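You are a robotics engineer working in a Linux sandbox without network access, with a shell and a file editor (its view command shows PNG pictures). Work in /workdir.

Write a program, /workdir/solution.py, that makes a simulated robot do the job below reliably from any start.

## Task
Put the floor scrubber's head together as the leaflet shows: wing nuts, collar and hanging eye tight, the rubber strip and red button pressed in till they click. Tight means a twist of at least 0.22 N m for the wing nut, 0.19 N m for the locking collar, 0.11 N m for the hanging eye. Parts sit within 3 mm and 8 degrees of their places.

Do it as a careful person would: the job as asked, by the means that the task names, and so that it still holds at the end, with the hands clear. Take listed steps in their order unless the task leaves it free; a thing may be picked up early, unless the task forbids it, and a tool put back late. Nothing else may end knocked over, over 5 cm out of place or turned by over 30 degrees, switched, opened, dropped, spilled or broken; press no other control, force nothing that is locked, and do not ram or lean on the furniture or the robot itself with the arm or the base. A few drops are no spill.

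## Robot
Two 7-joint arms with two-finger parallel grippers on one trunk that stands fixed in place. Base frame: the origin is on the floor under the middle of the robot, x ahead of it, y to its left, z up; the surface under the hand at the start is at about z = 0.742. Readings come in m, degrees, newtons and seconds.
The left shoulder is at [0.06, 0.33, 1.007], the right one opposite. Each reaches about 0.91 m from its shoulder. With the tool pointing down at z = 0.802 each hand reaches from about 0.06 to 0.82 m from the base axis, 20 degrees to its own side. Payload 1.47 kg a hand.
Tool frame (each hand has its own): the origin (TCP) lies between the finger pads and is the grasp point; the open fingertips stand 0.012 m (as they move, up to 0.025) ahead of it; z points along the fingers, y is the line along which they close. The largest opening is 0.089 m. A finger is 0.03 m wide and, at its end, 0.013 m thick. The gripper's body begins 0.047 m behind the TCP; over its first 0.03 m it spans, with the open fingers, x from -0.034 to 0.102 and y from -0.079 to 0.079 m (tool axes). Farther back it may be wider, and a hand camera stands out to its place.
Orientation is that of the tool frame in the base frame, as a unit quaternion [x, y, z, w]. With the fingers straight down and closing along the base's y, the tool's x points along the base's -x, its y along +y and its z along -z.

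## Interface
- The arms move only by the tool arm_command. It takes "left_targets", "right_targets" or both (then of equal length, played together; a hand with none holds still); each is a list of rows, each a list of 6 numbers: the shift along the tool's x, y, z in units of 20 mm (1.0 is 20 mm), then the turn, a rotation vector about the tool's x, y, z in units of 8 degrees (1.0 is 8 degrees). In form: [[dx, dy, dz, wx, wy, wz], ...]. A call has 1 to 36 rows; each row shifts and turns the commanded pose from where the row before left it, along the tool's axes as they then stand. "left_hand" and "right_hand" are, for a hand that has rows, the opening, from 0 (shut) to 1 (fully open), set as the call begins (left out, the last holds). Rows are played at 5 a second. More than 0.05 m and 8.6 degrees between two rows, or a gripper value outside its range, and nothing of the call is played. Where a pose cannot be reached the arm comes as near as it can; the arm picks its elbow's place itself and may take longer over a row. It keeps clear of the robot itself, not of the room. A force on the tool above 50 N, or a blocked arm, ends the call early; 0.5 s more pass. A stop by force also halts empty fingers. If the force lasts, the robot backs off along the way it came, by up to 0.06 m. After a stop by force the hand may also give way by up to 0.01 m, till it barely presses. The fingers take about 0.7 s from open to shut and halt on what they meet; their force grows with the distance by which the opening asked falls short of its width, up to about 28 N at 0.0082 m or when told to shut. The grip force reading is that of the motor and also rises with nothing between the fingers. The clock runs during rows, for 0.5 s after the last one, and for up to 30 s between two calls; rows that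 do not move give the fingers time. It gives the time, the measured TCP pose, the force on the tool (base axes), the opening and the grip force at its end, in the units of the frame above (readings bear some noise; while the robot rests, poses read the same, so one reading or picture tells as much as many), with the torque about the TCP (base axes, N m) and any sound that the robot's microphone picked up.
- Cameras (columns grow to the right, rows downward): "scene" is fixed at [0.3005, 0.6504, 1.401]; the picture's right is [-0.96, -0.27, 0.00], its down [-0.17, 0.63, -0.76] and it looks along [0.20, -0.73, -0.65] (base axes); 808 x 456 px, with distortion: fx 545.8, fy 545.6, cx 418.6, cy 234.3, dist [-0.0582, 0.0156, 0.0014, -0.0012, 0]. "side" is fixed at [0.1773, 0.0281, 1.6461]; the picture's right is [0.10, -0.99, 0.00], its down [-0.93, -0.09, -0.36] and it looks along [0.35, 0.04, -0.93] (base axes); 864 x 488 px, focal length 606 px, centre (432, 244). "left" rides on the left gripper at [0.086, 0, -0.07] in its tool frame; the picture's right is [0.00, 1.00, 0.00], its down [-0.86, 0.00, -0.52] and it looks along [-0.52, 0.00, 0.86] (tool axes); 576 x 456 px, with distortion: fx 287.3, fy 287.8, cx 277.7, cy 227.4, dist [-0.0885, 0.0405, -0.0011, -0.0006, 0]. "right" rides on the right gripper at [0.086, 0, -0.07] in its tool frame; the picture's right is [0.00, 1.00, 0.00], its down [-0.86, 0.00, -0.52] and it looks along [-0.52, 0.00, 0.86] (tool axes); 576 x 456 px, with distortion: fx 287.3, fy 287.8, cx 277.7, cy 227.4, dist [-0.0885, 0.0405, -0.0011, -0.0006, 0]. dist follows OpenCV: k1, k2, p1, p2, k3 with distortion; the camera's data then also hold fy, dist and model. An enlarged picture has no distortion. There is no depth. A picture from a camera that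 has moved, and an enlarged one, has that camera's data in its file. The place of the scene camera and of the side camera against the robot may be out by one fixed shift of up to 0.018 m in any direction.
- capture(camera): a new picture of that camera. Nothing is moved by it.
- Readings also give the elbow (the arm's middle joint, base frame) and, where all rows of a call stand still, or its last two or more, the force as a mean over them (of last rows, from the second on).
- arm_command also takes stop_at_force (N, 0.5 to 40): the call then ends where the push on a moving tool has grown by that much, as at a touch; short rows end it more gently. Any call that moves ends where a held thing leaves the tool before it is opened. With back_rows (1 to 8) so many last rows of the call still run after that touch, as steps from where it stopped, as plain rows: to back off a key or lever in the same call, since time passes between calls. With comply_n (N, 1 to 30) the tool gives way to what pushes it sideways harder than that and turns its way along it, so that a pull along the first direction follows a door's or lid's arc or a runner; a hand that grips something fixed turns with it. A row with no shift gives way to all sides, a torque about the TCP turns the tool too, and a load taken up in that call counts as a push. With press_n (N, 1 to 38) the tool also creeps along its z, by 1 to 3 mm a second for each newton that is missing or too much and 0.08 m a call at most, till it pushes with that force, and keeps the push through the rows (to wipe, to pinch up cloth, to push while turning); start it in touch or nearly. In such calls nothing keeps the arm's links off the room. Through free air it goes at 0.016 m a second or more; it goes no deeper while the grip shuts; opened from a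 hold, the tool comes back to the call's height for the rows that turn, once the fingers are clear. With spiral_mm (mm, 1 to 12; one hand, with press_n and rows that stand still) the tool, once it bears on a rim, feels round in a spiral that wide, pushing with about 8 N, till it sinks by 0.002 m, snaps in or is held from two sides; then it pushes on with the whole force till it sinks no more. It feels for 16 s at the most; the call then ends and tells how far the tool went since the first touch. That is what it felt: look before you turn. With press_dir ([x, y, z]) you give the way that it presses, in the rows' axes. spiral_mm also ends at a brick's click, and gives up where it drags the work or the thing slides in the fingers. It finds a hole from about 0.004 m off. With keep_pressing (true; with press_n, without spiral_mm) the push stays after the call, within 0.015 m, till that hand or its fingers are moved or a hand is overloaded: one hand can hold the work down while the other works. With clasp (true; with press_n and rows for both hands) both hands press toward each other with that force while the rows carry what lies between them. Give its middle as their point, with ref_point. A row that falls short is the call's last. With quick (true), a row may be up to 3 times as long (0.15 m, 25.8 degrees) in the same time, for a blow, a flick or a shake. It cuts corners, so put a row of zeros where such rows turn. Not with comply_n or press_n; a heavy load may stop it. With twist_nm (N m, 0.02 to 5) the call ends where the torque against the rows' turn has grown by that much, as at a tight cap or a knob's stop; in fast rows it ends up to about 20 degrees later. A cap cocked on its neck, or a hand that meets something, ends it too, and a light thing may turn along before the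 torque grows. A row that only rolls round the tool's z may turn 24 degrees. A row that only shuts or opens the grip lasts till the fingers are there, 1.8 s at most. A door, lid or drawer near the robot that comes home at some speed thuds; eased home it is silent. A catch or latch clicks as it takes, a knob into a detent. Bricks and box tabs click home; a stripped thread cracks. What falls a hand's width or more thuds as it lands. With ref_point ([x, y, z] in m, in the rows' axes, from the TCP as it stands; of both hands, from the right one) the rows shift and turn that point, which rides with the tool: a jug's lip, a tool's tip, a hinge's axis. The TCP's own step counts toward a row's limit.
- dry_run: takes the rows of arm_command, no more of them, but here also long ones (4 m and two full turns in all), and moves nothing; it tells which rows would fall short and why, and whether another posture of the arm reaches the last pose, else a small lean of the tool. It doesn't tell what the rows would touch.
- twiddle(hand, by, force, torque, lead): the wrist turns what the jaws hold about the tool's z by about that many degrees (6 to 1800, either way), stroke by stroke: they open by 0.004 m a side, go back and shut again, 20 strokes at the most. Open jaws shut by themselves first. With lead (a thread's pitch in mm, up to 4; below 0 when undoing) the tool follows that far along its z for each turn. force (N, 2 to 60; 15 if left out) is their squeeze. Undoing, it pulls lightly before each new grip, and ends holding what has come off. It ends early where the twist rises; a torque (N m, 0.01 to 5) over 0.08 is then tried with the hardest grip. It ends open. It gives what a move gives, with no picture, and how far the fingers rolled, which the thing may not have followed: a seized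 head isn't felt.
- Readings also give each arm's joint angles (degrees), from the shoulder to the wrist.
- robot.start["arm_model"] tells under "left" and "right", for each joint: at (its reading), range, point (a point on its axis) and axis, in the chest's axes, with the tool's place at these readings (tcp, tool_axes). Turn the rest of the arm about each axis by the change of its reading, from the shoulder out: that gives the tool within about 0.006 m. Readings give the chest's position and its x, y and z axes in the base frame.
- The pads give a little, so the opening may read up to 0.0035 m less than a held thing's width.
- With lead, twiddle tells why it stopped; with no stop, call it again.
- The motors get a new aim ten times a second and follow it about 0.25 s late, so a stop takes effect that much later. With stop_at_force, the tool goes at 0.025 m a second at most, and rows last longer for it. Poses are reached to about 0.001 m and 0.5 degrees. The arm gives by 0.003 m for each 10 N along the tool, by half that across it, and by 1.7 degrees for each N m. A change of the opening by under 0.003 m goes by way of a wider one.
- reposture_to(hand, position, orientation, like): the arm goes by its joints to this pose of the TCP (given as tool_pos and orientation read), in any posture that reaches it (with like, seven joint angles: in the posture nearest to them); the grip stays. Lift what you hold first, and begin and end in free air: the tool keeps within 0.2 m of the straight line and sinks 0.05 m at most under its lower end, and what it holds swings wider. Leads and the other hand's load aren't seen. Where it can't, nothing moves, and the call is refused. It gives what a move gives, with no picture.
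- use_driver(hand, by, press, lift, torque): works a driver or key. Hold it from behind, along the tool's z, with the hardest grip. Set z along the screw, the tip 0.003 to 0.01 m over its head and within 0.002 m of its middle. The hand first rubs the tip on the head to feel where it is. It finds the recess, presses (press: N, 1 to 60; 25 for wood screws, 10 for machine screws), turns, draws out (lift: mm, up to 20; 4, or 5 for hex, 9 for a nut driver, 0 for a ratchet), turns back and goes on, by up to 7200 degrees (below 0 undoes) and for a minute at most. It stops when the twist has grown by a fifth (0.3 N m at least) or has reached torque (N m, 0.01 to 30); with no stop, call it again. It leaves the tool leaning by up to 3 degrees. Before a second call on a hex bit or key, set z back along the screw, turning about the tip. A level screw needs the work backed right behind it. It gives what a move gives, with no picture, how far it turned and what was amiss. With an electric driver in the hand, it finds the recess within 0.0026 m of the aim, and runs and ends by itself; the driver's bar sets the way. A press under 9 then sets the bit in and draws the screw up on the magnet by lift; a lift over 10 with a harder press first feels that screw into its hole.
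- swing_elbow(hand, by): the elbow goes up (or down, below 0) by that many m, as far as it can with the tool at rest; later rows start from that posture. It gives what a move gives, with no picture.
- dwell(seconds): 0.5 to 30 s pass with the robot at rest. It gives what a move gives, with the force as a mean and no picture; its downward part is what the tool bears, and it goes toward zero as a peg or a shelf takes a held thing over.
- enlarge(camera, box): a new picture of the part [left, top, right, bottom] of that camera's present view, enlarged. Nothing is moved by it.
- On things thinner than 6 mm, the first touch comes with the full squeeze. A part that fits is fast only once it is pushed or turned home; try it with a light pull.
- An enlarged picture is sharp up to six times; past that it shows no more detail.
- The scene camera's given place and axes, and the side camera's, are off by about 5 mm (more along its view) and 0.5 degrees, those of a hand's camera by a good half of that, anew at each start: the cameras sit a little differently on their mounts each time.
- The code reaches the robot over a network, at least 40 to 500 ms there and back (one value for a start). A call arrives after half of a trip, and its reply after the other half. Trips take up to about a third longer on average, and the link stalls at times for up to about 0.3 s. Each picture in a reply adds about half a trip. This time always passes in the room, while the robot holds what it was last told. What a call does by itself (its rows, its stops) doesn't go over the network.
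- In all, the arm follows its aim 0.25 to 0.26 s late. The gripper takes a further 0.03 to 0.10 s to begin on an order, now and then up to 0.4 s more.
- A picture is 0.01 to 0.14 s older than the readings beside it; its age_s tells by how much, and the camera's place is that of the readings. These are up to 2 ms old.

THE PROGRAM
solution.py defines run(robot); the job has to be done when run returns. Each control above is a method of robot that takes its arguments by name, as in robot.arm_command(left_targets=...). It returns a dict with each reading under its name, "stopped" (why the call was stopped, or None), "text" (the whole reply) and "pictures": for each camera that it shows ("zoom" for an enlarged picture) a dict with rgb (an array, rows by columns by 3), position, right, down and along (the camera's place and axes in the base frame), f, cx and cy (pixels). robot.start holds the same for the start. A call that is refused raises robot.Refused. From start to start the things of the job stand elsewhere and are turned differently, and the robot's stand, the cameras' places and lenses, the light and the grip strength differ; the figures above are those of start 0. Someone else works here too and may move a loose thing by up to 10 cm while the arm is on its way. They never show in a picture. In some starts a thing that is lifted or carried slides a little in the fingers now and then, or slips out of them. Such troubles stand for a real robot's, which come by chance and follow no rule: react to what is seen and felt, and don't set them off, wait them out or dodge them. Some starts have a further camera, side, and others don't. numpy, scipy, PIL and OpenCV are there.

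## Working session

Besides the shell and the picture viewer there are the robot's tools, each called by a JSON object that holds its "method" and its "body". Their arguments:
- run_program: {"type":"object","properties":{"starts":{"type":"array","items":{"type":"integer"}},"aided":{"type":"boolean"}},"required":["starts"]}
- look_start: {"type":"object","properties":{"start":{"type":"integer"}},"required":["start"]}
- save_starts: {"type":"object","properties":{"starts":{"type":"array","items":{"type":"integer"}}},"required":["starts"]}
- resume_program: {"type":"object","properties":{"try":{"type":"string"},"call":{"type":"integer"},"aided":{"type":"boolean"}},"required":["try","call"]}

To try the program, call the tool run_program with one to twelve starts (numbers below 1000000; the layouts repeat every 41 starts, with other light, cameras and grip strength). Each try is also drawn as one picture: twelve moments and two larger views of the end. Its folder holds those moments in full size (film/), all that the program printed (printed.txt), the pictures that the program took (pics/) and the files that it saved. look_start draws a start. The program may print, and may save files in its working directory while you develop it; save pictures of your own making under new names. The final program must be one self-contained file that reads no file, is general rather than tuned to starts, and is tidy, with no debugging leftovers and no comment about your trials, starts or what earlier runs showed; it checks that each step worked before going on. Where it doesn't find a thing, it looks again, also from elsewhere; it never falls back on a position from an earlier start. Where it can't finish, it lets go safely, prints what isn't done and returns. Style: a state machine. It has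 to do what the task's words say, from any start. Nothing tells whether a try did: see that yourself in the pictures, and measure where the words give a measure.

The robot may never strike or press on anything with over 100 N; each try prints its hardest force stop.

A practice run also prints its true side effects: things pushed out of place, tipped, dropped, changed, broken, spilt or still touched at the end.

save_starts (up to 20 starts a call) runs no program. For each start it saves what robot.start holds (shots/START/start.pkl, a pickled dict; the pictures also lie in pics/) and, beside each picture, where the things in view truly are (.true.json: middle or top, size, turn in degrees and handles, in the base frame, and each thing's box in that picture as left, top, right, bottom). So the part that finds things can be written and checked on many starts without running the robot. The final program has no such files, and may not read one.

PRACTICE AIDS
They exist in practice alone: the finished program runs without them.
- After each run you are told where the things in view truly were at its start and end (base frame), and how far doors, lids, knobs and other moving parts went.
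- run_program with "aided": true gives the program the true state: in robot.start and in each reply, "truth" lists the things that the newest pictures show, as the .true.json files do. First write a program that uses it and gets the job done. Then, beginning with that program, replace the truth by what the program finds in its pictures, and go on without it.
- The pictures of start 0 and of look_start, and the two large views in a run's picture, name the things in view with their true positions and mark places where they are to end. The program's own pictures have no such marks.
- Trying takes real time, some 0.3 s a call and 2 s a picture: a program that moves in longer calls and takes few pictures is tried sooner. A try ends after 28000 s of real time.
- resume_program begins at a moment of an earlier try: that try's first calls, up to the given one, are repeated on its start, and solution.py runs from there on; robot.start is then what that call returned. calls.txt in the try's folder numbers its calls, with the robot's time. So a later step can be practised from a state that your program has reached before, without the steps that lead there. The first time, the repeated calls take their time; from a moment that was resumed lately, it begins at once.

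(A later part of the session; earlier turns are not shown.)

```bash
cd /workdir; awk '/LOOK rubber strip/{f=1} f' runs/036_start62/dev.txt | cut -c1-220; python q.py 036 86 111 89 57 99 49 50 60 | cut -c1-170
```

```text
[1299s real 2296 sim 1250 c624] LOOK rubber strip
      part #84 q0.31 [760.13 190.53 744.  ] yaw 90.4 tilt 0.0 err[0.13 0.53 0.  ] tt0
[1311s real 2313 sim 1260 c632] PLAN rubber strip
[1311s real 2321 sim 1260 c633] PICK rubber strip
      left cost 13.3 w6.0 point in tool [ 0.    0.   20.17] lean 0 picklean 4 spin 99 (180, 4) side 1
      feel 3 free off [ 0.36 -0.34 -0.45] F [ 0.3 -0.2 -0.1] 
      feel 2.5 free off [-0.19 -0.44  0.94] F [-0.3 -0.4  0.2] 
      grip w 6.2 ff 27.2
      hand #85 q0.30 d[-0.69 -0.32  0.01] r[ 0.02  0.   -0.28] err[0.22 0.21 0.59] tt0
[1342s real 2336 sim 1274 c645] CARRY rubber strip
      BLOCK #86 q0.71 moved [0.14 0.35] 0.04
      hand #87 q0.30 d[-0.03  0.32  0.  ] r[-0.07  0.   -0.28] err[-0.52  0.83 -0.57] tt4
[1351s real 2353 sim 1287 c652] INSERT_STRIP rubber strip
      feel 2 TOUCH off [-0.4  -0.14  7.18] F [0.1 0.2 0.6] held [ 3.24 -1.19 10.16] yaw -0.2 tilt 11.8
      feel 7 TOUCH off [ 0.56 -0.72  8.81] F [0.  0.1 0.8] held [-3.3  -0.41 -7.25] yaw 0.2 tilt 0.2
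[1376s real 2371 sim 1305 c660] CHECK rubber strip
      BLOCK #88 q0.30 moved [-3.97  0.7 ] 0.12
      left j [  1.4  31.1  18.8  91.8 -13.4  44.3 -53.2] p [691.3 138.5 902. ] aimgap 0.1 F [0.1 0.8 0.2]
      right j [-19.3  10.3  -1.7  92.4   0.3  77.4   0.1] p [ 556.2 -519.  1039.6] aimgap 0.3 F [0.5 0.1 0.7]
rubber strip, check: the block is not where it was
[1378s real 2380 sim 1309 c664] RECOVER rubber strip
[1385s real 2382 sim 1311 c665] SURVEY rubber strip
[1421s real 2434 sim 1342 c692] SORT rubber strip
[1421s real 2434 sim 1342 c692] CHOOSE rubber strip
[1421s real 2434 sim 1342 c692] CHECK rubber strip
      reposture_to right [ -8.9  11.6 -13.6] [-19.5  11.   -1.5]
      BLOCK #89 q0.38 moved [-0.34  0.36] 0.10
      BLOCK #90 q0.21 moved [-1.55  0.08] -0.18
      seated #91 q0.02 [ 0.51 -0.03 -0.07] yaw -179.9 tilt 1.0 err[-42.18  -2.73   4.93] tt3
      left j [ 16.8  22.4   1.3 102.4  -0.8  40.4 106.8] p [651.6 137.7 906.9] aimgap 0.1 F [ 0.2 -0.1  0.2]
      right j [-19.4  11.1  -1.6  91.3   0.3  77.7  -0.5] p [ 559.9 -520.2 1040. ] aimgap 0.4 F [-0.4  0.   0.9]
rubber strip, check: it does not sit in its seat
[1461s real 2461 sim 1361 c702] RECOVER rubber strip
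[1470s real 2464 sim 1364 c704] CHOOSE rubber strip
[1470s real 2464 sim 1364 c704] LOOK rubber strip
      part #92 q0.05 [672.35 136.95 781.45] yaw -89.6 tilt 0.0 err[-45.65   6.95  -9.55] tt3
      left j [ -3.3  40.3  29.8  74.  -20.1  71.  -50.1] p [674.  148.2 910.5] aimgap 0.6 F [-0.7  1.   0.2]
      right j [-19.4  11.1  -1.6  91.3   0.3  77.7  -0.5] p [ 559.8 -520.3 1040. ] aimgap 0.4 F [-0.2 -0.8 -0.8]
rubber strip, look: it is not where it was seen
[1479s real 2480 sim 1372 c712] RECOVER rubber strip
[1490s real 2484 sim 1375 c713] SURVEY rubber strip
      reposture_to left [-29.1  15.1  43.3] [-8.  12.1 17.3]
[1528s real 2540 sim 1407 c744] SORT rubber strip
      STRIP #93 q0.07 moved [11.24 -5.05] 1.96
      rubber strip [648.32 333.21 741.43] yaw 0.3 tilt 4.6 err[-69.73 204.49 -49.62] tt3
[1528s real 2579 sim 1407 c744] CHOOSE rubber strip
[1528s real 2579 sim 1407 c744] LOOK rubber strip
      reposture_to right [ -8.1  11.9 -14.4] [-18.8  11.3  -2.3]
      part #94 q0.16 [656.04 332.45 727.37] yaw 0.4 tilt 18.8 err[-62.04 207.61 -64.48] tt3
[1577s real 2610 sim 1428 c754] PLAN rubber strip
[1577s real 2646 sim 1428 c754] NUDGE rubber strip
      feel 3 free off [ 0.92 -0.36 -0.26] F [ 0.5 -1.4  0.5] 
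      feel 6 free off [ 0.5   0.43 -0.96] F [-0.1  0.7 -0.5] 
[1621s real 2662 sim 1444 c759] LOOK rubber strip
      part #95 q0.07 [634.42 342.36 744.  ] yaw 0.4 tilt 0.0 err[-83.58 212.36 -47.  ] tt3
      left j [-12.4  29.2  13.8 105.7  -9.6  46.3 -54.3] p [620.4 330.6 808.7] aimgap 0.1 F [ 0.8 -0.8  0.2]
      right j [-18.7  11.3  -2.4  91.    0.6  77.9  -0.3] p [ 560.1 -520.3 1039.8] aimgap 0.3 F [0.1 0.3 0. ]
rubber strip, look: it is not where it was seen
[1630s real 2685 sim 1452 c767] RECOVER rubber strip
[1648s real 2691 sim 1457 c769] SURVEY rubber strip
[1682s real 2748 sim 1487 c796] SORT rubber strip
      STRIP #96 q0.06 moved [-12.41  -2.15] 0.28
      rubber strip [ 737.15 -234.81  747.22] yaw -179.6 tilt 90.0 err[  19.04 -348.81  -59.78] tt3
[1682s real 2790 sim 1487 c796] CHOOSE rubber strip
[1682s real 2790 sim 1487 c796] LOOK rubber strip
      part #97 q0.06 [ 737.13 -236.93  748.26] yaw -178.4 tilt 91.3 err[  18.71 -350.94  -59.09] tt3
      left j [-30.5  11.   10.8  91.5  -2.   77.4   1.2] p [ 560.3  520.4 1041. ] aimgap 0.5 F [-0.3  0.2  0.2]
      right j [-12.7  25.4  19.4 116.4 -28.1  11.  -55.3] p [ 682.1 -242.5  858.9] aimgap 0.4 F [-0.6  0.8  0.6]
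rubber strip, look: it is not where it was seen
[1725s real 2816 sim 1506 c804] RECOVER rubber strip
[1736s real 2820 sim 1509 c806] SURVEY rubber strip
      reposture_to right [ 0.4 24.1 46.2] [23.1 19.  13.7]
[1782s real 2879 sim 1543 c836] SORT rubber strip
      STRIP #98 q0.06 moved [-14.53   0.97] -3.01
      rubber strip [717.43 131.04 797.43] yaw 90.4 tilt 0.7 err[-0.78  1.06  6.42] tt3
[1782s real 2922 sim 1543 c836] CHOOSE rubber strip
[1782s real 2922 sim 1543 c836] LOOK rubber strip
      reposture_to right [  4.4  11.9 -28.5] [-20.1  11.   -0.6]
      part #99 q0.42 [718.2  130.62 790.73] yaw 90.6 tilt 2.9 err[ 0.2  -0.19 -0.29] tt3
[1831s real 2951 sim 1564 c846] PLAN rubber strip
[1831s real 2968 sim 1564 c851] MAKE_ROOM rubber strip
      BLOCK #100 q0.62 moved [1.05 0.12] -0.26
      feel 4 free off [-0.11 -0.49  0.1 ] F [-0.4  0.1 -0.6] 
      grip w 58.0 ff 27.7
      feel 10 free off [-0.1  -0.67 -0.1 ] F [ 1.6  0.7 -0.4] 
      BLOCK #101 q0.52 moved [-0.76  0.69] 0.68
[1870s real 2988 sim 1582 c864] LOOK rubber strip
      reposture_to left [-49.7  53.6  75.8] [-20.9  31.5  20.2]
      part #102 q0.05 [708.67 143.52 776.68] yaw 88.2 tilt 16.8 err[  7.69  18.71 -15.01] tt3
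      left j [22.6 49.  -8.6 55.3  6.5 76.2 12.8] p [707.9 118.7 905.4] aimgap 0.1 F [-0.3 -1.1 -0.5]
      right j [-20.   10.8  -0.8  91.7   0.1  77.3   0.1] p [ 559.7 -520.1 1039.9] aimgap 0.9 F [0.4 0.1 0.4]
rubber strip, look: it is not where it was seen
[1886s real 3008 sim 1593 c874] RECOVER rubber strip
[1896s real 3011 sim 1597 c876] SURVEY rubber strip
[1934s real 3072 sim 1630 c905] SORT rubber strip
      STRIP #103 q0.05 moved [ 12.37 -11.81] 0.16
      rubber strip [697.77 130.7  795.02] yaw 90.9 tilt 2.0 err[-1.07  1.15  4.01] tt3
[1934s real 3107 sim 1630 c905] CHOOSE rubber strip
[1934s real 3107 sim 1630 c905] LOOK rubber strip
      reposture_to right [ -8.4  11.3 -13.9] [-19.5  11.1  -1.2]
      part #104 q0.28 [699.29 129.11 790.76] yaw 91.1 tilt 3.2 err[-0.51 -0.31 -0.26] tt3
[1984s real 3136 sim 1652 c915] PLAN rubber strip
[1984s real 3153 sim 1652 c921] PICK rubber strip
      left cost 16.4 w6.0 point in tool [ 0.    0.   20.17] lean 0 picklean 3 spin 112 (0, 0) side 1
      feel 3 free off [-0.86 -0.38  0.08] F [ 0.1 -0.3  0.2] 
      feel 2.5 free off [ 0.58  0.52 -0.23] F [-0.5 -0.3 -1.2] 
      grip w 6.4 ff 27.1
      hand #105 q0.15 d[0.25 0.42 0.  ] r[ 0.08  0.   -0.31] err[ 0.61  0.26 -0.15] tt3
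[2015s real 3165 sim 1663 c932] CARRY rubber strip
      BLOCK #106 q0.50 moved [0.89 0.39] -0.71
      hand #107 q0.15 d[0.2  0.01 0.  ] r[ 0.01  0.   -0.09] err[ 0.64 -0.4  -0.05] tt2
[2018s real 3179 sim 1673 c939] INSERT_STRIP rubber strip
      feel 2 TOUCH off [ 0.05 -0.78  7.72] F [-1.1  0.7 -0.4] held [ 2.44 -1.26 10.44] yaw -0.1 tilt 11.3
      feel 7 TOUCH off [0.46 0.02 8.93] F [0.5 0.4 1.3] held [-2.03 -0.54 -6.66] yaw 0.0 tilt 0.8
[2043s real 3195 sim 1689 c947] CHECK rubber strip
      BLOCK #108 q0.50 moved [ 3.43 -0.27] 0.07
      BLOCK #109 q0.49 moved [ 0.26 -0.05] -0.05
      seated #110 q0.25 [-1.44 -0.22 -4.21] yaw 179.5 tilt 1.2 err[-0.35 -0.37  0.78] tt3
[2056s real 3213 sim 1699 c955] PRESS rubber strip
      feel 10 TOUCH off [ 0.83 -0.67 13.44] F [ 0.1 -0.7  0.4] 
      feel 10 TOUCH off [-0.12  0.63 10.34] F [0.4 0.3 0.5] 
      feel 25 free off [ 4.03 -1.07 19.14] F [-2.6  1.2 22.2] 
      feel 25 free off [ 2.68 -1.27 15.74] F [-3.7  0.6 19. ] 
[2106s real 3247 sim 1732 c973] CHECK rubber strip
      BLOCK #111 q0.55 moved [0.22 1.02] 0.00
      BLOCK #112 q0.48 moved [ 0.75 -0.22] 0.01
      seated #113 q0.32 [-1.28  0.23 -4.85] yaw 180.0 tilt 3.2 err[-0.32 -0.22  0.12] tt3
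      left j [27.5 27.1 -8.9 95.1  5.4 43.1 72.6] p [669.7 109.3 910.4] aimgap 0.7 F [-0.4  0.1 -0.5]
      right j [-19.4  11.2  -1.4  91.    0.   77.9   0. ] p [ 560.3 -519.9 1040.1] aimgap 0.5 F [-0.3 -0.3 -0.9]
rubber strip, check: it is not fully home
[2117s real 3264 sim 1741 c981] RECOVER rubber strip
[2126s real 3267 sim 1744 c983] CHOOSE rubber strip
[2126s real 3267 sim 1744 c983] CHECK rubber strip
      BLOCK #114 q0.53 moved [-0.8  -0.36] 0.03
      BLOCK #115 q0.51 moved [0.39 0.15] -0.06
      seated #116 q0.34 [-1.04 -0.04 -7.13] yaw 179.8 tilt 1.8 err[-0.58  0.42 -2.13] tt3
[2136s real 3278 sim 1753 c991] PRESS rubber strip
      feel 10 TOUCH off [ 1.39 -0.31 13.64] F [-1.6  0.   2. ] 
      feel 10 TOUCH off [ 0.73  0.57 10.24] F [0.1 0.9 0.3] 
      !! left arm_command  ['heard: snap']
      feel 25 free off [ 3.19 -1.61 12.34] F [-3.6  1.2 15.3] 
[2176s real 3305 sim 1778 c1004] CHECK rubber strip
      BLOCK #117 q0.51 moved [0.04 0.53] -0.04
      BLOCK #118 q0.55 moved [ 0.38 -0.3 ] 0.03
      seated #119 q0.48 [ -0.38   0.34 -10.66] yaw -179.9 tilt 0.5 err[-0.3  -0.13 -0.66] tt0
[2186s real 3317 sim 1786 c1012] CHOOSE rubber strip
[2186s real 3317 sim 1786 c1012] FINISH rubber strip
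The scrubber head is put together.
      peak MB 311 cpu 832
== 036_start49
[751s c56] PICK socket plate
    hand #11 q0.51 d[ 0.89 -0.13 0.06] r[-0.23 -0.43 -0.21] err[-0.08 0.73 -0.42] tt0
[906s c112] SCREW wing nut
    twists 10: [0.243, 0.277, 0.33, 0.34]
[1166s c212] PICK wing nut
    hand #30 q0.57 d[-0. -0.01 0.19] r[ 3.22 -0.31 1.17] err[ 0.7 -0.06 0.68] tt2
[1173s c219] CARRY wing nut
    hand #32 q0.56 d[-0.08 -0.24 0.07] r[-2.54 -0.08 -3.13] err[-0.66 0.36 0.32] tt1
[1211s c237] SCREW wing nut
    twists 11: [0.287, 0.293, 0.31, 0.377]
[1548s c392] SCREW locking collar
    twists 2: [-0.073, 0.29]
[1723s c450] SET_DOWN hanging eye
[1759s c460] PICK hanging eye
    left cost 22.1 w25.5 point in tool [-12.5 0. 22.37] lean -42 picklean 57 spin 31 (180, 0) side 0
[1784s c474] INSERT hanging eye
    3 touches
[1815s c494] SCREW hanging eye
    twists 3: [-0.127, 0.157, 0.17]
[1982s c562] CARRY red button
    hand #79 q0.56 d[0.06 0.02 0.04] r[ 3.37 -0.12 -0. ] err[-0.51 -0.27 1.22] tt1
[1991s c567] INSERT red button
    snap
[2027s c589] PICK rubber strip
    hand #84 q0.29 d[-0.59 -0.18 0.01] r[ 0.02 -0. -0.21] err[-0.01 -0.34 0. ] tt2
[2041s c600] CARRY rubber strip
    hand #86 q0.20 d[-0. 0.04 0. ] r[0.09 0. 0.1 ] err[0.25 0.48 0.24] tt2
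[2054s c607] INSERT_STRIP rubber strip
    snap
[2072s c615] CHECK rubber strip
    BLOCK #87 q0.46 moved [3.26 0.16] -0.26
    seated #89 q0.32 [ 1. 0.67 -8.29] yaw 179.9 tilt 0.2 err[ 0.19 -1.24 1.71] tt0
[1151s real 2093 sim 1119 c623] FINISH rubber strip
    >>> The scrubber head is put together.
== 036_start50
[912s c112] SCREW wing nut
    twists 12: [0.31, 0.32, 0.31, 0.427]
[1242s c248] SCREW wing nut
    twists 9: [0.163, 0.27, 0.247, 0.353]
[1600s c403] SCREW locking collar
    twists 4: [-0.167, 0.16, 0.207, 0.313]
[1781s c461] PICK hanging eye
    hand #60 q0.45 d[-0.97 0.02 0.86] r[ 2.63 -0.26 -0.78] err[ 0.97 0.38 -0.23] tt98
[1792s c469] SET_DOWN hanging eye
[1819s c479] PICK hanging eye
    left cost 20.9 w25.5 point in tool [-12.5 0. 22.37] lean -42 picklean 57 spin 38 (180, 0) side 0
[1865s c509] SCREW hanging eye
    twists 4: [-0.113, 0.15, 0.15, 0.17]
[2041s c588] INSERT red button
    snap
[2075s c610] PICK rubber strip
    hand #82 q0.33 d[-1.1 -0.01 0. ] r[ 0.07 -0. 0.13] err[-0.4 -0.69 0.37] tt1
[2089s c622] CARRY rubber strip
    hand #84 q0.30 d[ 0.06 -0.04 -0. ] r[ 0.22 -0. -0.01] err[ 0.16 0.73 -0.37] tt1
[2105s c629] INSERT_STRIP rubber strip
    snap
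[2121s c637] CHECK rubber strip
    seated #87 q0.43 [ -0.42 -0.7 -11.71] yaw 180.0 tilt 0.7 err[-0.65 0.27 -1.71] tt0
[1290s real 2143 sim 1182 c645] FINISH rubber strip
    >>> The scrubber head is put together.
== 036_start57
[942s c115] SCREW wing nut
    twists 6: [0.127, 0.167, 0.227, 0.367]
[1293s c241] SCREW wing nut
    twists 12: [0.303, 0.297, 0.317, 0.377]
[1729s c404] SCREW locking collar
    twists 5: [0.19, 0.237, 0.263, 0.293]
[1918s c471] CARRY hanging eye
    hand #64 q0.66 d[-0.48 -0.09 -0.57] r[6.64 0.35 1.39] err[-0.33 -0.38 -1.92] tt7
[1953s c491] SCREW hanging eye
    twists 4: [-0.12, 0.123, 0.157, 0.187]
[2184s c556] PICK red button
    right cost 11.3 w17.8 point in tool [ 0. 0. 22.5] lean 0 picklean 0 spin -32 (165, 0) side 0
[2222s c580] PRESS red button
    snap
[2287s c603] MAKE_ROOM rubber strip
[2345s c628] PICK rubber strip
    left cost 18.3 w6.0 point in tool [ 5. 0. 20.17] lean -16 picklean 18 spin 106 (180, 4) side 1
[2370s c647] INSERT_STRIP rubber strip
    snap
[2388s c655] CHECK rubber strip
    BLOCK #90 q0.54 moved [ 1.97 -10.36] 2.32
[1462s real 2405 sim 1358 c663] FINISH rubber strip
    >>> The scrubber head is put together.
== 036_start60
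[823s c72] INSERT socket plate
    3 touches
[949s c116] INSERT wing nut
    5 touches
[999s c150] SCREW wing nut
    twists 12: [0.297, 0.31, 0.317, 0.343]
[1302s c280] SCREW wing nut
    twists 12: [0.283, 0.273, 0.32, 0.387]
[1599s c400] INSERT collet
    4 touches
[1721s c461] SCREW locking collar
    twists 2: [-0.217, 0.35]
[1891s c531] INSERT hanging eye
    hand #77 q0.69 d[-0.42 -0.01 -0.51] r[-6.72 0.44 -0.29] err[-0.52 0.46 0.09] tt6
[1919s c550] SCREW hanging eye
    twists 2: [-0.117, 0.17]
[2117s c640] PRESS red button
    snap
[2200s c681] INSERT_STRIP rubber strip
    snap
[1307s real 2237 sim 1226 c698] FINISH rubber strip
    >>> The scrubber head is put together.
== 036_start86
[760s c54] PICK socket plate
    hand #11 q0.41 d[0.21 0.18 8.42] r[ 0.3 0.71 -0.19] err[ 0.25 -0.2 1.86] tt0
[787s c63] CARRY socket plate
    hand #13 q0.44 d[-0.03 0.1 0.06] r[-0.27 -0.2 0.02] err[0.15 0.09 1.69] tt1
[918s c113] SCREW wing nut
    twists 12: [0.3, 0.253, 0.307, 0.333]
[1206s c227] CARRY wing nut
    hand #32 q0.65 d[-0.68 -0.02 3.71] r[ 0.55 -0.02 -0.26] err[-1.11 -0.29 -0.24] tt1
[1255s c252] SCREW wing nut
    twists 10: [0.27, 0.26, 0.31, 0.343]
[1633s c421] SCREW locking collar
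    twists 5: [0.193, 0.247, 0.25, 0.277]
[1834s c510] SCREW hanging eye
    twists 2: [-0.1, 0.173]
[1992s c567] PICK red button
    right cost 11.3 w17.8 point in tool [-9. 0. 22.5] lean 24 picklean 24 spin 39 (240, 0) side 0
    hand #76 q0.61 d[-0.35 -0.4 -0.54] r[-3.32 0.17 -1.46] err[-0.2 -0.1 -0.69] tt1
[2032s c594] PRESS red button
    snap
[2096s c634] INSERT_STRIP rubber strip
    snap
[2111s c642] CHECK rubber strip
    BLOCK #89 q0.48 moved [-3.06 -0.09] -0.42
    seated #91 q0.30 [ 0.56 -0.43 -12.77] yaw -0.4 tilt 2.1 err[ 0.03 -0.3 -2.78] tt0
[1196s real 2135 sim 1148 c650] FINISH rubber strip
    >>> The scrubber head is put together.
== 036_start89
[705s c49] LOOK socket plate
    part #10 q0.06 [557.91 153.84 752.45] yaw -95.4 tilt 85.7 err[ -5.74 63.83 -11.9 ] tt0
    left j [ 12.2 11.4 5.3 128.2 -1.6 40.6 -29.5] p [504.3 190.7 826.4] aimgap 0.1 F [-0.1 0.4 -1. ]
    right j [-20. 11.2 -1. 91.1 0.4 77.9 -0.1] p [ 559.9 -519.9 1040. ] aimgap 0.3 F [ 0.7 -0.4 0.5]
    >>> socket plate, look: it is not where it was seen
[742s c55] RECOVER socket plate
[1140s c146] SCREW wing nut
    twists 10: [0.273, 0.27, 0.303, 0.333]
[1411s c270] SCREW wing nut
    twists 9: [0.25, 0.27, 0.297, 0.37]
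[1775s c425] SCREW locking collar
    twists 5: [0.19, 0.247, 0.243, 0.277]
[1972s c517] SCREW hanging eye
    twists 3: [-0.113, 0.157, 0.193]
[2176s c578] PICK red button
    right cost 19.4 w17.8 point in tool [12.5 0. 22.5] lean 16 picklean 44 spin 73 (105, 0) side 0
    hand #76 q0.59 d[-0.81 -0.08 -0.65] r[ 5.91 -2.06 1.78] err[ 0.32 -0.48 0.42] tt63
[2198s c591] INSERT red button
    6 touches
[2261s c636] PRESS red button
    snap
[2279s c648] LOOK rubber strip
    part #92 q0.31 [660.41 140.86 744. ] yaw 89.6 tilt 0.0 err[0.41 0.86 0. ] tt0
[2326s c659] PICK rubber strip
    left cost 13.6 w6.0 point in tool [-5. 0. 22.17] lean 8 picklean 8 spin -70 (0, 0) side 1
[2355s c677] INSERT_STRIP rubber strip
    snap
[2372s c685] CHECK rubber strip
    BLOCK #96 q0.44 moved [-3.03 -2.65] 1.34
[1362s real 2388 sim 1214 c693] FINISH rubber strip
    >>> The scrubber head is put together.
== 036_start99
[771s c63] CARRY socket plate
    hand #13 q0.39 d[0.05 0.07 9.99] r[-1.48 0.48 0.04] err[ 0.06 -0.17 0.83] tt1
[908s c111] SCREW wing nut
    twists 10: [0.29, 0.25, 0.32, 0.343]
[1223s c237] SCREW wing nut
    twists 10: [0.267, 0.29, 0.283, 0.347]
[1561s c399] SCREW locking collar
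    twists 6: [0.003, 0.25, 0.273, 0.29]
[1796s c491] SCREW hanging eye
    twists 5: [0.153, 0.143, 0.137, 0.193]
[1999s c583] PRESS red button
    snap
[2017s c596] LOOK rubber strip
    part #83 q0.25 [708.32 188.8 744. ] yaw 89.7 tilt 0.0 err[-1.68 -1.2 0. ] tt0
[2060s c605] MAKE_ROOM rubber strip
[2134s c640] CARRY rubber strip
    hand #89 q0.32 d[ 0.05 -0.02 0. ] r[-0.36 -0. -0.03] err[ 0.27 0.65 -0.39] tt1
[2143s c647] INSERT_STRIP rubber strip
    snap
[1234s real 2178 sim 1178 c663] FINISH rubber strip
    >>> The scrubber head is put together.
== 036_start111
[956s c112] SCREW wing nut
    twists 9: [0.29, 0.297, 0.327, 0.363]
[1328s c211] PICK wing nut
    right cost 16.6 w29.6 point in tool [-5. 0. 22.19] lean -86 picklean 16 spin 75 (0, 0) side None
    hand #30 q0.59 d[-0.1 0.19 -0.03] r[-5.96 0.91 -4.13] err[ 0.22 -0.49 -0.43] tt94
[1338s c219] SET_DOWN wing nut
[1359s c229] PICK wing nut
    right cost 18.1 w33.8 point in tool [-12.5 0. 21.93] lean -42 picklean 55 spin -40 (180, 0) side 0
[1405s c258] SCREW wing nut
    twists 11: [0.277, 0.303, 0.307, 0.347]
[1782s c413] SCREW locking collar
    twists 7: [0.263, 0.26, -0.013, 0.307]
[2002s c508] SCREW hanging eye
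    twists 2: [-0.113, 0.197]
[2174s c566] PICK red button
    hand #75 q0.57 d[ 0.15 0.41 -0.01] r[ 3.33 -0.89 0.02] err[ 0.25 -0.77 0.17] tt1
[2213s c590] PRESS red button
    snap
[2258s c612] PICK rubber strip
    left cost 10.2 w6.0 point in tool [-5. 0. 22.17] lean 0 picklean 0 spin 107 (180, 0) side 1
[2285s c633] INSERT_STRIP rubber strip
    snap
[2303s c641] CHECK rubber strip
    seated #90 q0.35 [-0.89 0.24 -8.3 ] yaw -179.9 tilt 0.6 err[-0.02 0.69 1.7 ] tt0
[1309s real 2319 sim 1222 c649] FINISH rubber strip
    >>> The scrubber head is put together.
```

```bash
cd /workdir; cat src/p55_sight.py; cat src/p50_parts.py
```

```text
# ---------------------------------------------------------------- telling where things are from the views

def best(found):
    return max(found, key=lambda pair: pair[0])


def best_fit(kind, starts, views, leeway, others=()):
    """Of the fits from these first guesses the one that the views bear out best, as (merit, pose).

    A poor fit may have caught on an edge beside the right one, and is tried again from a little way off.
    """
    def rated(start, spreads):
        pose = fit(kind.shape, start, views, leeway, spreads, others)
        return merit(kind, pose, views, others), pose

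    quality, pose = best(rated(start, COARSE + FINE) for start in starts)
    sideways = [Pose(y * MM * Y).spun(yaw) for y in (-2, 0, 2) for yaw in (-1, 0, 1)]
    for steps in ([Pose(x * MM * X) for x in (-3, -1.5, 1.5, 3)], sideways):
        if quality < 0.5:
            retried = best(rated(pose @ step, FINE[1:]) for step in steps)
            quality, pose = retried if retried[0] > quality + 0.05 else (quality, pose)
    return quality, pose


def levelled(pose, level):
    return Pose([*pose.p[:2], level], turn(Z, heading(pose.R[:, 0])))


def find_level(kind, guess, views, reach, degrees, others=(), spot=(0, 0, 0)):
    """A thing that stays level and is within some reach and turn of a guess, as (merit, pose).

    The fit may tip and sink a little. It is then set level again so that a spot on it stays on its line of sight.
    """
    middle = guess(kind.shape.centre)
    starts = search(kind, kind.around(guess, degrees), views, middle - reach, middle + reach, others, 2)
    quality, pose = best_fit(kind, [guess] + starts, views, LEVEL, others)
    level, sight = levelled(pose, guess.p[2]), pose(spot) - views[0].camera.p
    miss = pose(spot) - level(spot)
    return quality, level.shifted(miss - sight * miss[2] / sight[2])


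def find_mount(block, pairs):
    """The block and the camera's frame on the hand, from pairs of views from different sides, as (merit, block, frame).

    The block is fitted to each pair by itself first, and once more from the joint result if that leaves a pair out.
    """
    views, rough = sum(pairs, []), [find_level(GAUGE_KIND, block, pair, 0.016, 4)[1] for pair in pairs]
    block, starts = rough[-1], [[pose.shifted(further * MM * unit(pose.p - pair[0].camera.p)) for further in range(-8, 9, 4)]
                                for pose, pair in zip(rough, pairs)]
    for _ in range(2):
        guesses = [best_fit(GAUGE_KIND, some, pair, ASKEW)[1] for some, pair in zip(starts, pairs)]
        block, mount = calibrate(GAUGE, block, [guess for guess in guesses for _ in range(2)], views)
        quality = min(agreement(GAUGE, block, pair) for pair in pairs)
        if quality > 0.35:
            break
        starts = [[block @ Pose(3 * MM * step) for step in (0 * X, X, -X, Y, -Y)]] * len(pairs)
    return quality, block, mount


def settle(kind, start, views, others):
    """A loose part, fitted in all ways and then laid exactly as it can rest, if it is that nearly; as (merit, pose)."""
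    shape = kind.shape
    pose = fit(shape, start, views, UPRIGHT, (1.5, 1.0), others)
    pose = fit(shape, pose, views, FREE, (1.5,) + FINE, others)
    tilt = angle(pose.axis, Z)
    up = min((turn(X, side * way)[2] for way, _ in kind.ways for side in (1, -1)), key=lambda v: angle(v, pose.R[2]))
    if kind.round and 20 < tilt < 160:
        up = unit(pose.R[2] * [1, 1, 0])
        way = np.radians(min((way for way, _ in kind.ways), key=lambda way: abs(way - tilt)))
        up = up * np.sin(way) + Z * np.cos(way)
    found = [pose]
    if angle(up, pose.R[2]) < 9:
        rested = pose.turned(swing(pose.R @ up, Z), pose(shape.centre))
        found.insert(0, fit(shape, rested, views, UPRIGHT, FINE[1:], others))
    merits = [merit(kind, pose, views, others) for pose in found]
    k = int(merits[-1] > 1.08 * merits[0])
    return merits[k], found[k]


def tipped_over(kind, pose, views, others, trust=1.0):
    """The best fit from a pose tipped to all sides, as (merit, pose)."""
    starts = [pose.turned(turn(pose.R @ turn(Z, yaw)[0], 18), pose(kind.shape.centre)) for yaw in range(0, 360, 60)]
    quality, pose = best(settle(kind, start, views, others) for start in starts)
    return trust * quality, pose


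def find_part(kind, guess, views, others):
    """A loose part at or near a guess, however it lies, as (merit, pose)."""
    middle, foot = guess(kind.shape.centre), guess(kind.shape.corners)[:, 2].min()
    levels = [foot] if foot > BOARD_LEVEL + 0.02 else [TABLE_LEVEL, BOARD_LEVEL]
    stances = [stance for level in levels for stance in kind.stances(level)]
    starts = [guess] + search(kind, stances, views, middle - 0.02, middle + 0.02, others, 4)
    quality, pose = best(settle(kind, start, views, others) for start in starts)
    if kind is EYE_KIND and angle(pose.axis, Z) > 45:
        turned = [pose.turned(turn(Z, yaw), pose(EYE_RING * MM)) for yaw in range(10, 360, 10)]
        turned.sort(key=lambda start: -agreement(EYE, start, views, others, 1 * MM) * colouring(kind, start, views, others))
        quality, pose = best([(quality, pose)] + [settle(kind, start, views, others) for start in turned[:3]])
    if kind is STRIP_KIND and angle(pose.axis, Z) < 2 and abs(pose.p[2] - BOARD_LEVEL) < 3 * MM:
        return quality, fit(STRIP, levelled(pose, BOARD_LEVEL), views, (1, 1, 0, 0, 0, 0.5), FINE[1:], others)
    return (quality, pose) if quality > 0.55 else best([(quality, pose), tipped_over(kind, pose, views, others)])


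def candidates(world, kind, views, on_block):
    """Where parts of a kind may lie, on the bench or also on the block, as (merit, pose) pairs."""
    others = [(BLOCK, world.block)] + world.assembly()
    if kind is STRIP_KIND:
        in_clips = find_level(kind, world.board @ CLIPS, views, 0.012, 2, others)
        if in_clips[0] > 0.12:
            return [in_clips]
    starts = search(kind, kind.stances(BOARD_LEVEL), views, world.board((-0.12, -0.36, 0)),
                    world.board((0.105, 0.385, 0)), others, 14)
    starts += [part.lying for part in world.parts if part.kind is kind and part.lying]
    if on_block:
        corners = world.block(BLOCK.corners)
        starts += search(kind, kind.stances(BLOCK_LEVEL + 2 * MM), views, corners.min(0), corners.max(0), (), 6)
    found = []
    for start in starts:
        showing = [view for view in views if view.sees(start(kind.shape.skin), others).mean() > 0.3]
        if showing:
            found.append(settle(kind, start, showing, others))
    return found


def doubts(doubted, kind, pose):
    """How often a thing of this kind was sought in vain at that pose."""
    return sum(k is kind and np.linalg.norm(pose(kind.shape.centre) - place) < 0.018 for k, place in doubted)


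def sort_out(world, views, doubted, dropped=None):
    """Gives each part that is still loose its likeliest place; two things cannot be in the same place."""
    wanted = [part for part in world.parts if not part.seated]
    found = []
    for kind in dict.fromkeys(part.kind for part in wanted):
        for quality, pose in candidates(world, kind, views, kind is dropped):
            if quality > 0.1:
                found.append((quality * 0.6 ** doubts(doubted, kind, pose), kind, pose))
    for part in wanted:
        part.lying = None
    for _, kind, pose in sorted(found, key=lambda item: -item[0]):
        vacant = [part for part in wanted if part.kind is kind and not part.lying]
        taken = Room(world.boxes()[len(GROUND):])
        if vacant and np.mean([taken.gaps([point]).min() == 0 for point in pose(kind.shape.skin)]) < 0.3:
            vacant[0].lying = pose
    nuts = [part for part in wanted if part.kind is NUT_KIND and part.lying]
    for part, pose in zip(nuts, sorted((part.lying for part in nuts), key=lambda pose: world.block.inv(pose.p)[0])):
        part.lying = pose


def find_in_hand(kind, pose, pinched, views, others):
    """A held part at or near a pose, as (merit, pose); `pinched` is the tool's frame moved to the point between the pads.

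    The part may have slid along the pads (x, z), swung towards one of them (about x), pitched between them (about y)
    or spun (about z). The camera looks along the strip, and so cannot tell how low that hangs.
    """
    shape = kind.shape
    spin = {PLATE: 8, NUT: 5}.get(shape, 1.5)
    across, _, along = pose.axis @ pinched.R
    frame = pinched @ Pose(R=turn(Y, np.degrees(np.arctan2(across, along))))

    def rated(step, leeway, spreads=FINE):
        start = frame @ Pose().nudged(np.r_[np.multiply(step[:3], MM), np.radians(step[3:])]) @ frame.inv @ pose
        found = fit(shape, start, views, leeway, spreads, others, frame)
        return agreement(shape, found, views, others), found

    if shape is STRIP:
        return rated(STILL, (1, 0.3, 0, 0.5, 0, spin))
    snug = rated(STILL, (0.3, 0.3, 0.3, 2, 3, spin))
    shifted = [rated((0, 0, 0, swung, 0, 0), (0.5, 0.3, 0.5, 3, 4, spin)) for swung in (-14, -9, -4.5, 4.5, 9, 14)]
    if best([snug] + shifted)[0] < 0.5 or np.linalg.norm(snug[1](pose.inv(frame.p)) - frame.p) > 0.7 * MM:
        steps = [(x, 0, z, 0, 0, 0) for x in (-3, 0, 3) for z in (-7, -3, 0, 3)]
        steps += [(0, 0, 0, 0, y, 0) for y in (-24, -12, -5, 5, 12, 24)] + [(0, 0, 0, 0, 0, z * spin) for z in (-2, 2)]
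        shifted += [rated(step, (1.5, 0.4, 2, 2, 8, spin), (2.0,) + FINE[:-1]) for step in steps]
    if best([snug] + shifted)[0] < 0.35:
        steps = [(0, 0, z, x, y, 0) for z in (-6, 0, 6) for x in (-12, 0, 12) for y in (-15, 0, 15)]
        shifted += [rated(step, (3, 1, 3, 8, 8, spin), (2.0,) + FINE[:-1]) for step in steps]
    return best(shifted) if best(shifted)[0] > max(snug[0] + 0.025, 0.3) else snug


def find_seated(world, part, views):
    """A part in its seat, as (merit, pose on the block)."""
    heights = np.linspace(part.home, part.enough, int((part.enough - part.home) / (4 * MM)) + 2)
    yaws = (0,) if part.kind.round or part.seatings is HALF_TURNS else range(0, 180, 20)
    guesses = [world.block @ Pose(part.seat.p + height * Z, part.seated.R).spun(yaw) for height in heights for yaw in yaws]
    others, spin = world.solids(part), 15 if len(yaws) > 1 else 1
    rough = [fit(part.shape, guess, views, (0.3, 0.3, 3, 0, 0, spin), (2.0, 1.0), others) for guess in guesses]
    pose = max(rough, key=lambda pose: agreement(part.shape, pose, views, others, 0.4 * MM))
    pose = fit(part.shape, pose, views, (0.7, 0.7, 2, 2, 2, spin), FINE, others)
    quality = merit(part.kind, pose, views, others)
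    if quality < 0.4 and not part.engaged and part.shape is not STRIP:
        quality, pose = best([(quality, pose), tipped_over(part.kind, pose, views, others, 0.8)])
    return quality, world.block.inv @ pose


# ---------------------------------------------------------------- the leaflet's parts (mm)

# A way of pinching a part: the point between the pads, the tool's axes, the width there,
# how far behind the fingertips and towards the camera the point best lies, how poor a choice it is,
# and how far from the pads' middle the point may lie.
Pinch = namedtuple('Pinch', 'point axes width depth across cost reach', defaults=(0, 0, 12.5))
# A thread's pitch, the twist that is aimed at (N m), and how the part is turned: the fingertips' height on it,
# its width there, and the opening with which the fingers can turn back around it.
Thread = namedtuple('Thread', 'pitch twist tips width opening')

ANY_TURN, HALF_TURNS = range(0, 360, 15), (0, 180)
ACROSS, ALONG, END_TO_END = DOWNWARD, turn(Z, 90) @ DOWNWARD, turn(X, 90)


class Grasp:
    """The tool's frame on a part, leaning about the line along which the fingers close (above 0, camera up)."""

    def __init__(self, pinch, lean, across, depth):
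        self.point, self.width = np.array(pinch.point) * MM, pinch.width * MM
        self.opening = self.width + 7 * MM
        R = pinch.axes @ turn(Y, lean)
        self.tool = Pose(self.point - R @ [across * MM, 0, fingertip(self.width) - depth * MM], R)
        self.cost = (pinch.cost + max(lean / 10, -lean / 7) + ((across - pinch.across) / 6) ** 2
                     + 4 * (1 - depth / pinch.depth))

    def closes_freely(self, shape):
        """Whether the pads meet nothing of the shape before they are shut to this width."""
        q = self.tool.inv(shape.points)
        between = q[(np.abs(q[:, 0]) < 16.5 * MM) & (q[:, 2] < fingertip(self.width) + 1 * MM)]
        return np.abs(between[:, 1]).max(initial=0) < self.width / 2 + 0.7 * MM


def grasps(pinches, leans=(0, 8, 16, 24, 33, 42, 50, 57)):
    """All grasps that the pinches allow, best first."""
    return sorted((Grasp(pinch, lean, across, depth) for pinch in pinches for lean in {*leans, *np.negative(leans)}
                   for across in (0, 5, -5, 9, -9, 12.5, -12.5) if abs(across) <= pinch.reach
                   for depth in {pinch.depth, min(pinch.depth, 5), 2.5}),
                  key=lambda grasp: grasp.cost)


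def grasps_from_above(part):
    """Grasps with the fingers pointing about straight down, by those pinches that close level as the part lies."""
    down, pinches = -part.lying.R[2], {}
    for pinch, yaw, side in itertools.product(part.pinches, part.alike, (1, -1)):
        point, closing = turn(Z, yaw) @ pinch.point, side * turn(Z, yaw) @ pinch.axes[:, 1]
        if abs(closing @ down) < 0.25:
            along = unit(down - (down @ closing) * closing)
            axes = np.transpose([np.cross(closing, along), closing, along])
            pinches[tuple(np.r_[point, closing].round(2))] = pinch._replace(point=point, axes=axes, depth=5, across=0)
    return [grasp for grasp in grasps(pinches.values(), (0, 16, 33)) if grasp.closes_freely(part.shape)]


class Part:
    """A part with its place on the block, and how far it has got.

    `heights` are those of its foot over the block's top: where it meets its seat, where it is safely in,
    where it comes to rest, and where it is home. `lying` is its pose while it is loose, and `seated`
    its pose on the block once it is in. It is `engaged` once turning or pressing has begun, and `fast` when that is over.
    `spares` are pinches that only serve to move it to a better place.
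    """

    def __init__(self, kind, place, heights, pinches, alike=ANY_TURN, seatings=ANY_TURN, spares=(), base=None,
                 thread=None, pressed_at=()):
        self.kind, self.shape, self.name = kind, kind.shape, kind.name
        self.place, self.base = Pose(np.r_[place, 0] * MM), base
        self.entry, self.enough, self.rest, self.home = np.array(heights) * MM
        self.alike, self.seatings = alike, seatings
        self.thread, self.pressed_at = thread, [np.array(point) * MM for point in pressed_at]
        self.grasps, self.pinches = grasps(pinches), [*pinches, *spares]
        self.lying = self.seated = None
        self.engaged = self.clicked = self.fast = self.done = False

    @property
    def sunken(self):
        """Whether it lies so low between the boards that leaning fingers cannot get hold of it."""
        foot, middle = self.lying(self.shape.corners)[:, 2].min(), self.lying(self.shape.centre)[2]
        return foot < BOARD_LEVEL - 2 * MM and middle < BOARD_LEVEL + 3 * MM

    @property
    def seat(self):
        """The frame under its axis on the block's top, in the block's frame."""
        if self.base:
            return Pose(self.base.seated.p * [1, 1, 0], turn(Z, heading(self.base.seated.R[:, 0])))
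        return self.place


def leaflet():
    """The parts in the order of the leaflet."""
    plate = Part(PLATE_KIND, (0, -7), (20.1, 6, 0, 0),
                 [Pinch((0, 0, 32), turn(Z, yaw) @ ACROSS, 31, 12) for yaw in range(0, 180, 30)], HALF_TURNS, HALF_TURNS)
    nuts = [Part(NUT_KIND, stud, (20.1, 16.5, 12, 5),
                 [Pinch((0, 0, 14), ALONG, 33.8, 8), Pinch((0, 0, 17.5), ALONG, 33.4, 3, cost=6),
                  Pinch((0, 0, 15.5), ACROSS, 2.8, 4.5, 5, 4), Pinch((0, 0, 17), ACROSS, 2.8, 3.5, 5, 6)], HALF_TURNS,
                 spares=[Pinch((0, 0, 9.75), END_TO_END, 20.4, 5, cost=6, reach=0),
                         Pinch((-4.7, 0, 9.3), turn(Y, 38.2) @ ALONG, 29.6, 5, cost=8)],
                 thread=Thread(1.0, 0.33, 5, 11.8, 40))
            for stud in STUDS]
    collet = Part(COLLET_KIND, (0, -7), (44, 39, 35.5, 32), [Pinch((0, 0, 12), ACROSS, 30.4, 3)],
                  spares=[Pinch((0, 0, 10.35), END_TO_END, 20.7, 5, cost=3)], base=plate)
    collar = Part(COLLAR_KIND, (0, -7), (53, 47, 44, 35),
                  [Pinch((0, 0, 11), ACROSS, 39.5, 7), Pinch((0, 0, 17), ACROSS, 39.5, 4, cost=3)],
                  spares=[Pinch((0, 0, 11), END_TO_END, 22, 5)], base=plate, thread=Thread(3.0, 0.275, 6, 39.5, 48))
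    eye = Part(EYE_KIND, EYE_HOLE, (0, -3.3, -5, -9),
               [Pinch(EYE_RING, ALONG, 25.5, 6.5), Pinch(EYE_RING, ACROSS, 4.6, 6.5, 9, 6)], HALF_TURNS,
               spares=[Pinch((0, 0, 3.5), ALONG, 4.2, 5, cost=-2)]
               + [Pinch(EYE_RING, turn(Y, aside) @ ALONG, 25.5, 5, cost=abs(aside) / 20) for aside in (-45, -22, 22, 45)],
               thread=Thread(1.5, 0.16, 17, 4.6, 34))
    button = Part(BUTTON_KIND, BUTTON_HOLE, (0, -5.3, -7.3, -8),
                  [Pinch((0, 0, 13), ACROSS, 17.8, 3.5), Pinch((0, 0, 15.3), ACROSS, 17.8, 2.5, cost=6)],
                  spares=[Pinch((0, 0, 9), END_TO_END, 18, 5, cost=3)], pressed_at=[(0, 0, 18)])
    strip = Part(STRIP_KIND, (0, SLOT_Y), (0, -3, -10, -10),
                 [Pinch((-x, 0, z), turn(Z, yaw) @ ACROSS, 6, 4.5, cost=abs(x - 36) / 4 + (z - 20.5) / 2 + yaw / 90)
                  for x in (36, 43) for z in (20.5, 23.5) for yaw in (0, 180)], HALF_TURNS, HALF_TURNS,
                 pressed_at=[(36, 0, 32), (-36, 0, 32)])
    return [plate, *nuts, collet, collar, eye, button, strip]


# The strip goes in tipped by these angles; its leading corner is that far down when its foot meets the slot's rim.
STRIP_PITCH, STRIP_ROLL, STRIP_TOUCH = 6, 10, -1.0


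def strip_by_corner(side, along, aside, height, pitch, roll):
    """The strip over its slot, tipped so that one corner leads; that corner's place is given from its own end place."""
    corner = np.array([-100, side * 2.9, 0])
    return (Pose((corner + [along, side * aside, height]) * MM, turn(Y, -pitch) @ turn(X, -side * roll))
            @ Pose(-corner * MM))


# ---------------------------------------------------------------- where things are

class Room:
    """The boxes that a hand has to keep clear of."""

    def __init__(self, boxes):
        self.axes = np.float32(np.hstack([frame.R for frame, _, _ in boxes]))
        self.origins = np.float32(np.concatenate([frame.p @ frame.R for frame, _, _ in boxes]))
        self.rounding = np.float32([rounding for _, _, rounding in boxes])[:, None]
        self.cores = np.float32([half - [rounding, rounding, 0] for _, half, rounding in boxes])[..., None]

    def gaps(self, points):
        """The distance of the nearest point from each box."""
        q = np.abs(self.axes.T @ np.float32(points).T - self.origins[:, None]).reshape(len(self.cores), 3, -1)
        q = np.maximum(q - self.cores, 0) ** 2
        return np.sqrt((np.maximum(np.sqrt(q[:, 0] + q[:, 1]) - self.rounding, 0) ** 2 + q[:, 2]).min(1))

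    def crowding(self, points):
        """A cost for passing close by things; infinite for a touch."""
        gaps = self.gaps(points)
        return np.inf if gaps.min() < 0.4 * MM else float(6 * (np.maximum(1 - gaps / (7 * MM), 0) ** 2).sum())


class World:
    """What has been seen of the board, the block and the parts."""

    def __init__(self, arms):
        self.arms, self.parts = arms, leaflet()
        self.board = self.block = None

    def seat(self, part):
        return self.block @ part.seat

    def assembly(self, without=None):
        """The parts on the block, as (shape, pose) pairs."""
        return [(part.shape, self.block @ part.seated) for part in self.parts if part.seated and part is not without]

    def loose(self, without=None):
        return [(part.shape, part.lying) for part in self.parts if part.lying and part is not without]

    def solids(self, without=None):
        """All that can hide something."""
        held = [(arm.load.shape, arm.pose @ arm.load.pose) for arm in self.arms if arm.load]
        return [(BLOCK, self.block)] + self.assembly(without) + self.loose(without) + held

    def assembly_boxes(self, without=None):
        return [piece for shape, pose in self.assembly(without) for piece in moved(shape.boxes, pose)]

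    def boxes(self, without=None, block=True):
        """The ground first, then all that stands on it; the block with its parts may be left out."""
        boxes = moved(GROUND, self.board, -1.5 * MM) + moved(HOLDERS, self.board, 1 * MM)
        boxes += moved(LEAFLETS + OTHER_JOBS, self.board, 4 * MM)
        boxes += [piece for shape, pose in self.loose(without) for piece in moved(shape.boxes, pose, 1.2 * MM)]
        return boxes + moved(BLOCK.boxes, self.block) + self.assembly_boxes(without) if block else boxes

    def room(self, arm, without=None):
        """The room for one arm, with the other hand in it."""
        other = self.arms[arm is self.arms[0]]
        return Room(self.boxes(without) + moved(hand_boxes(other.width), other.pose, 3 * MM))
```

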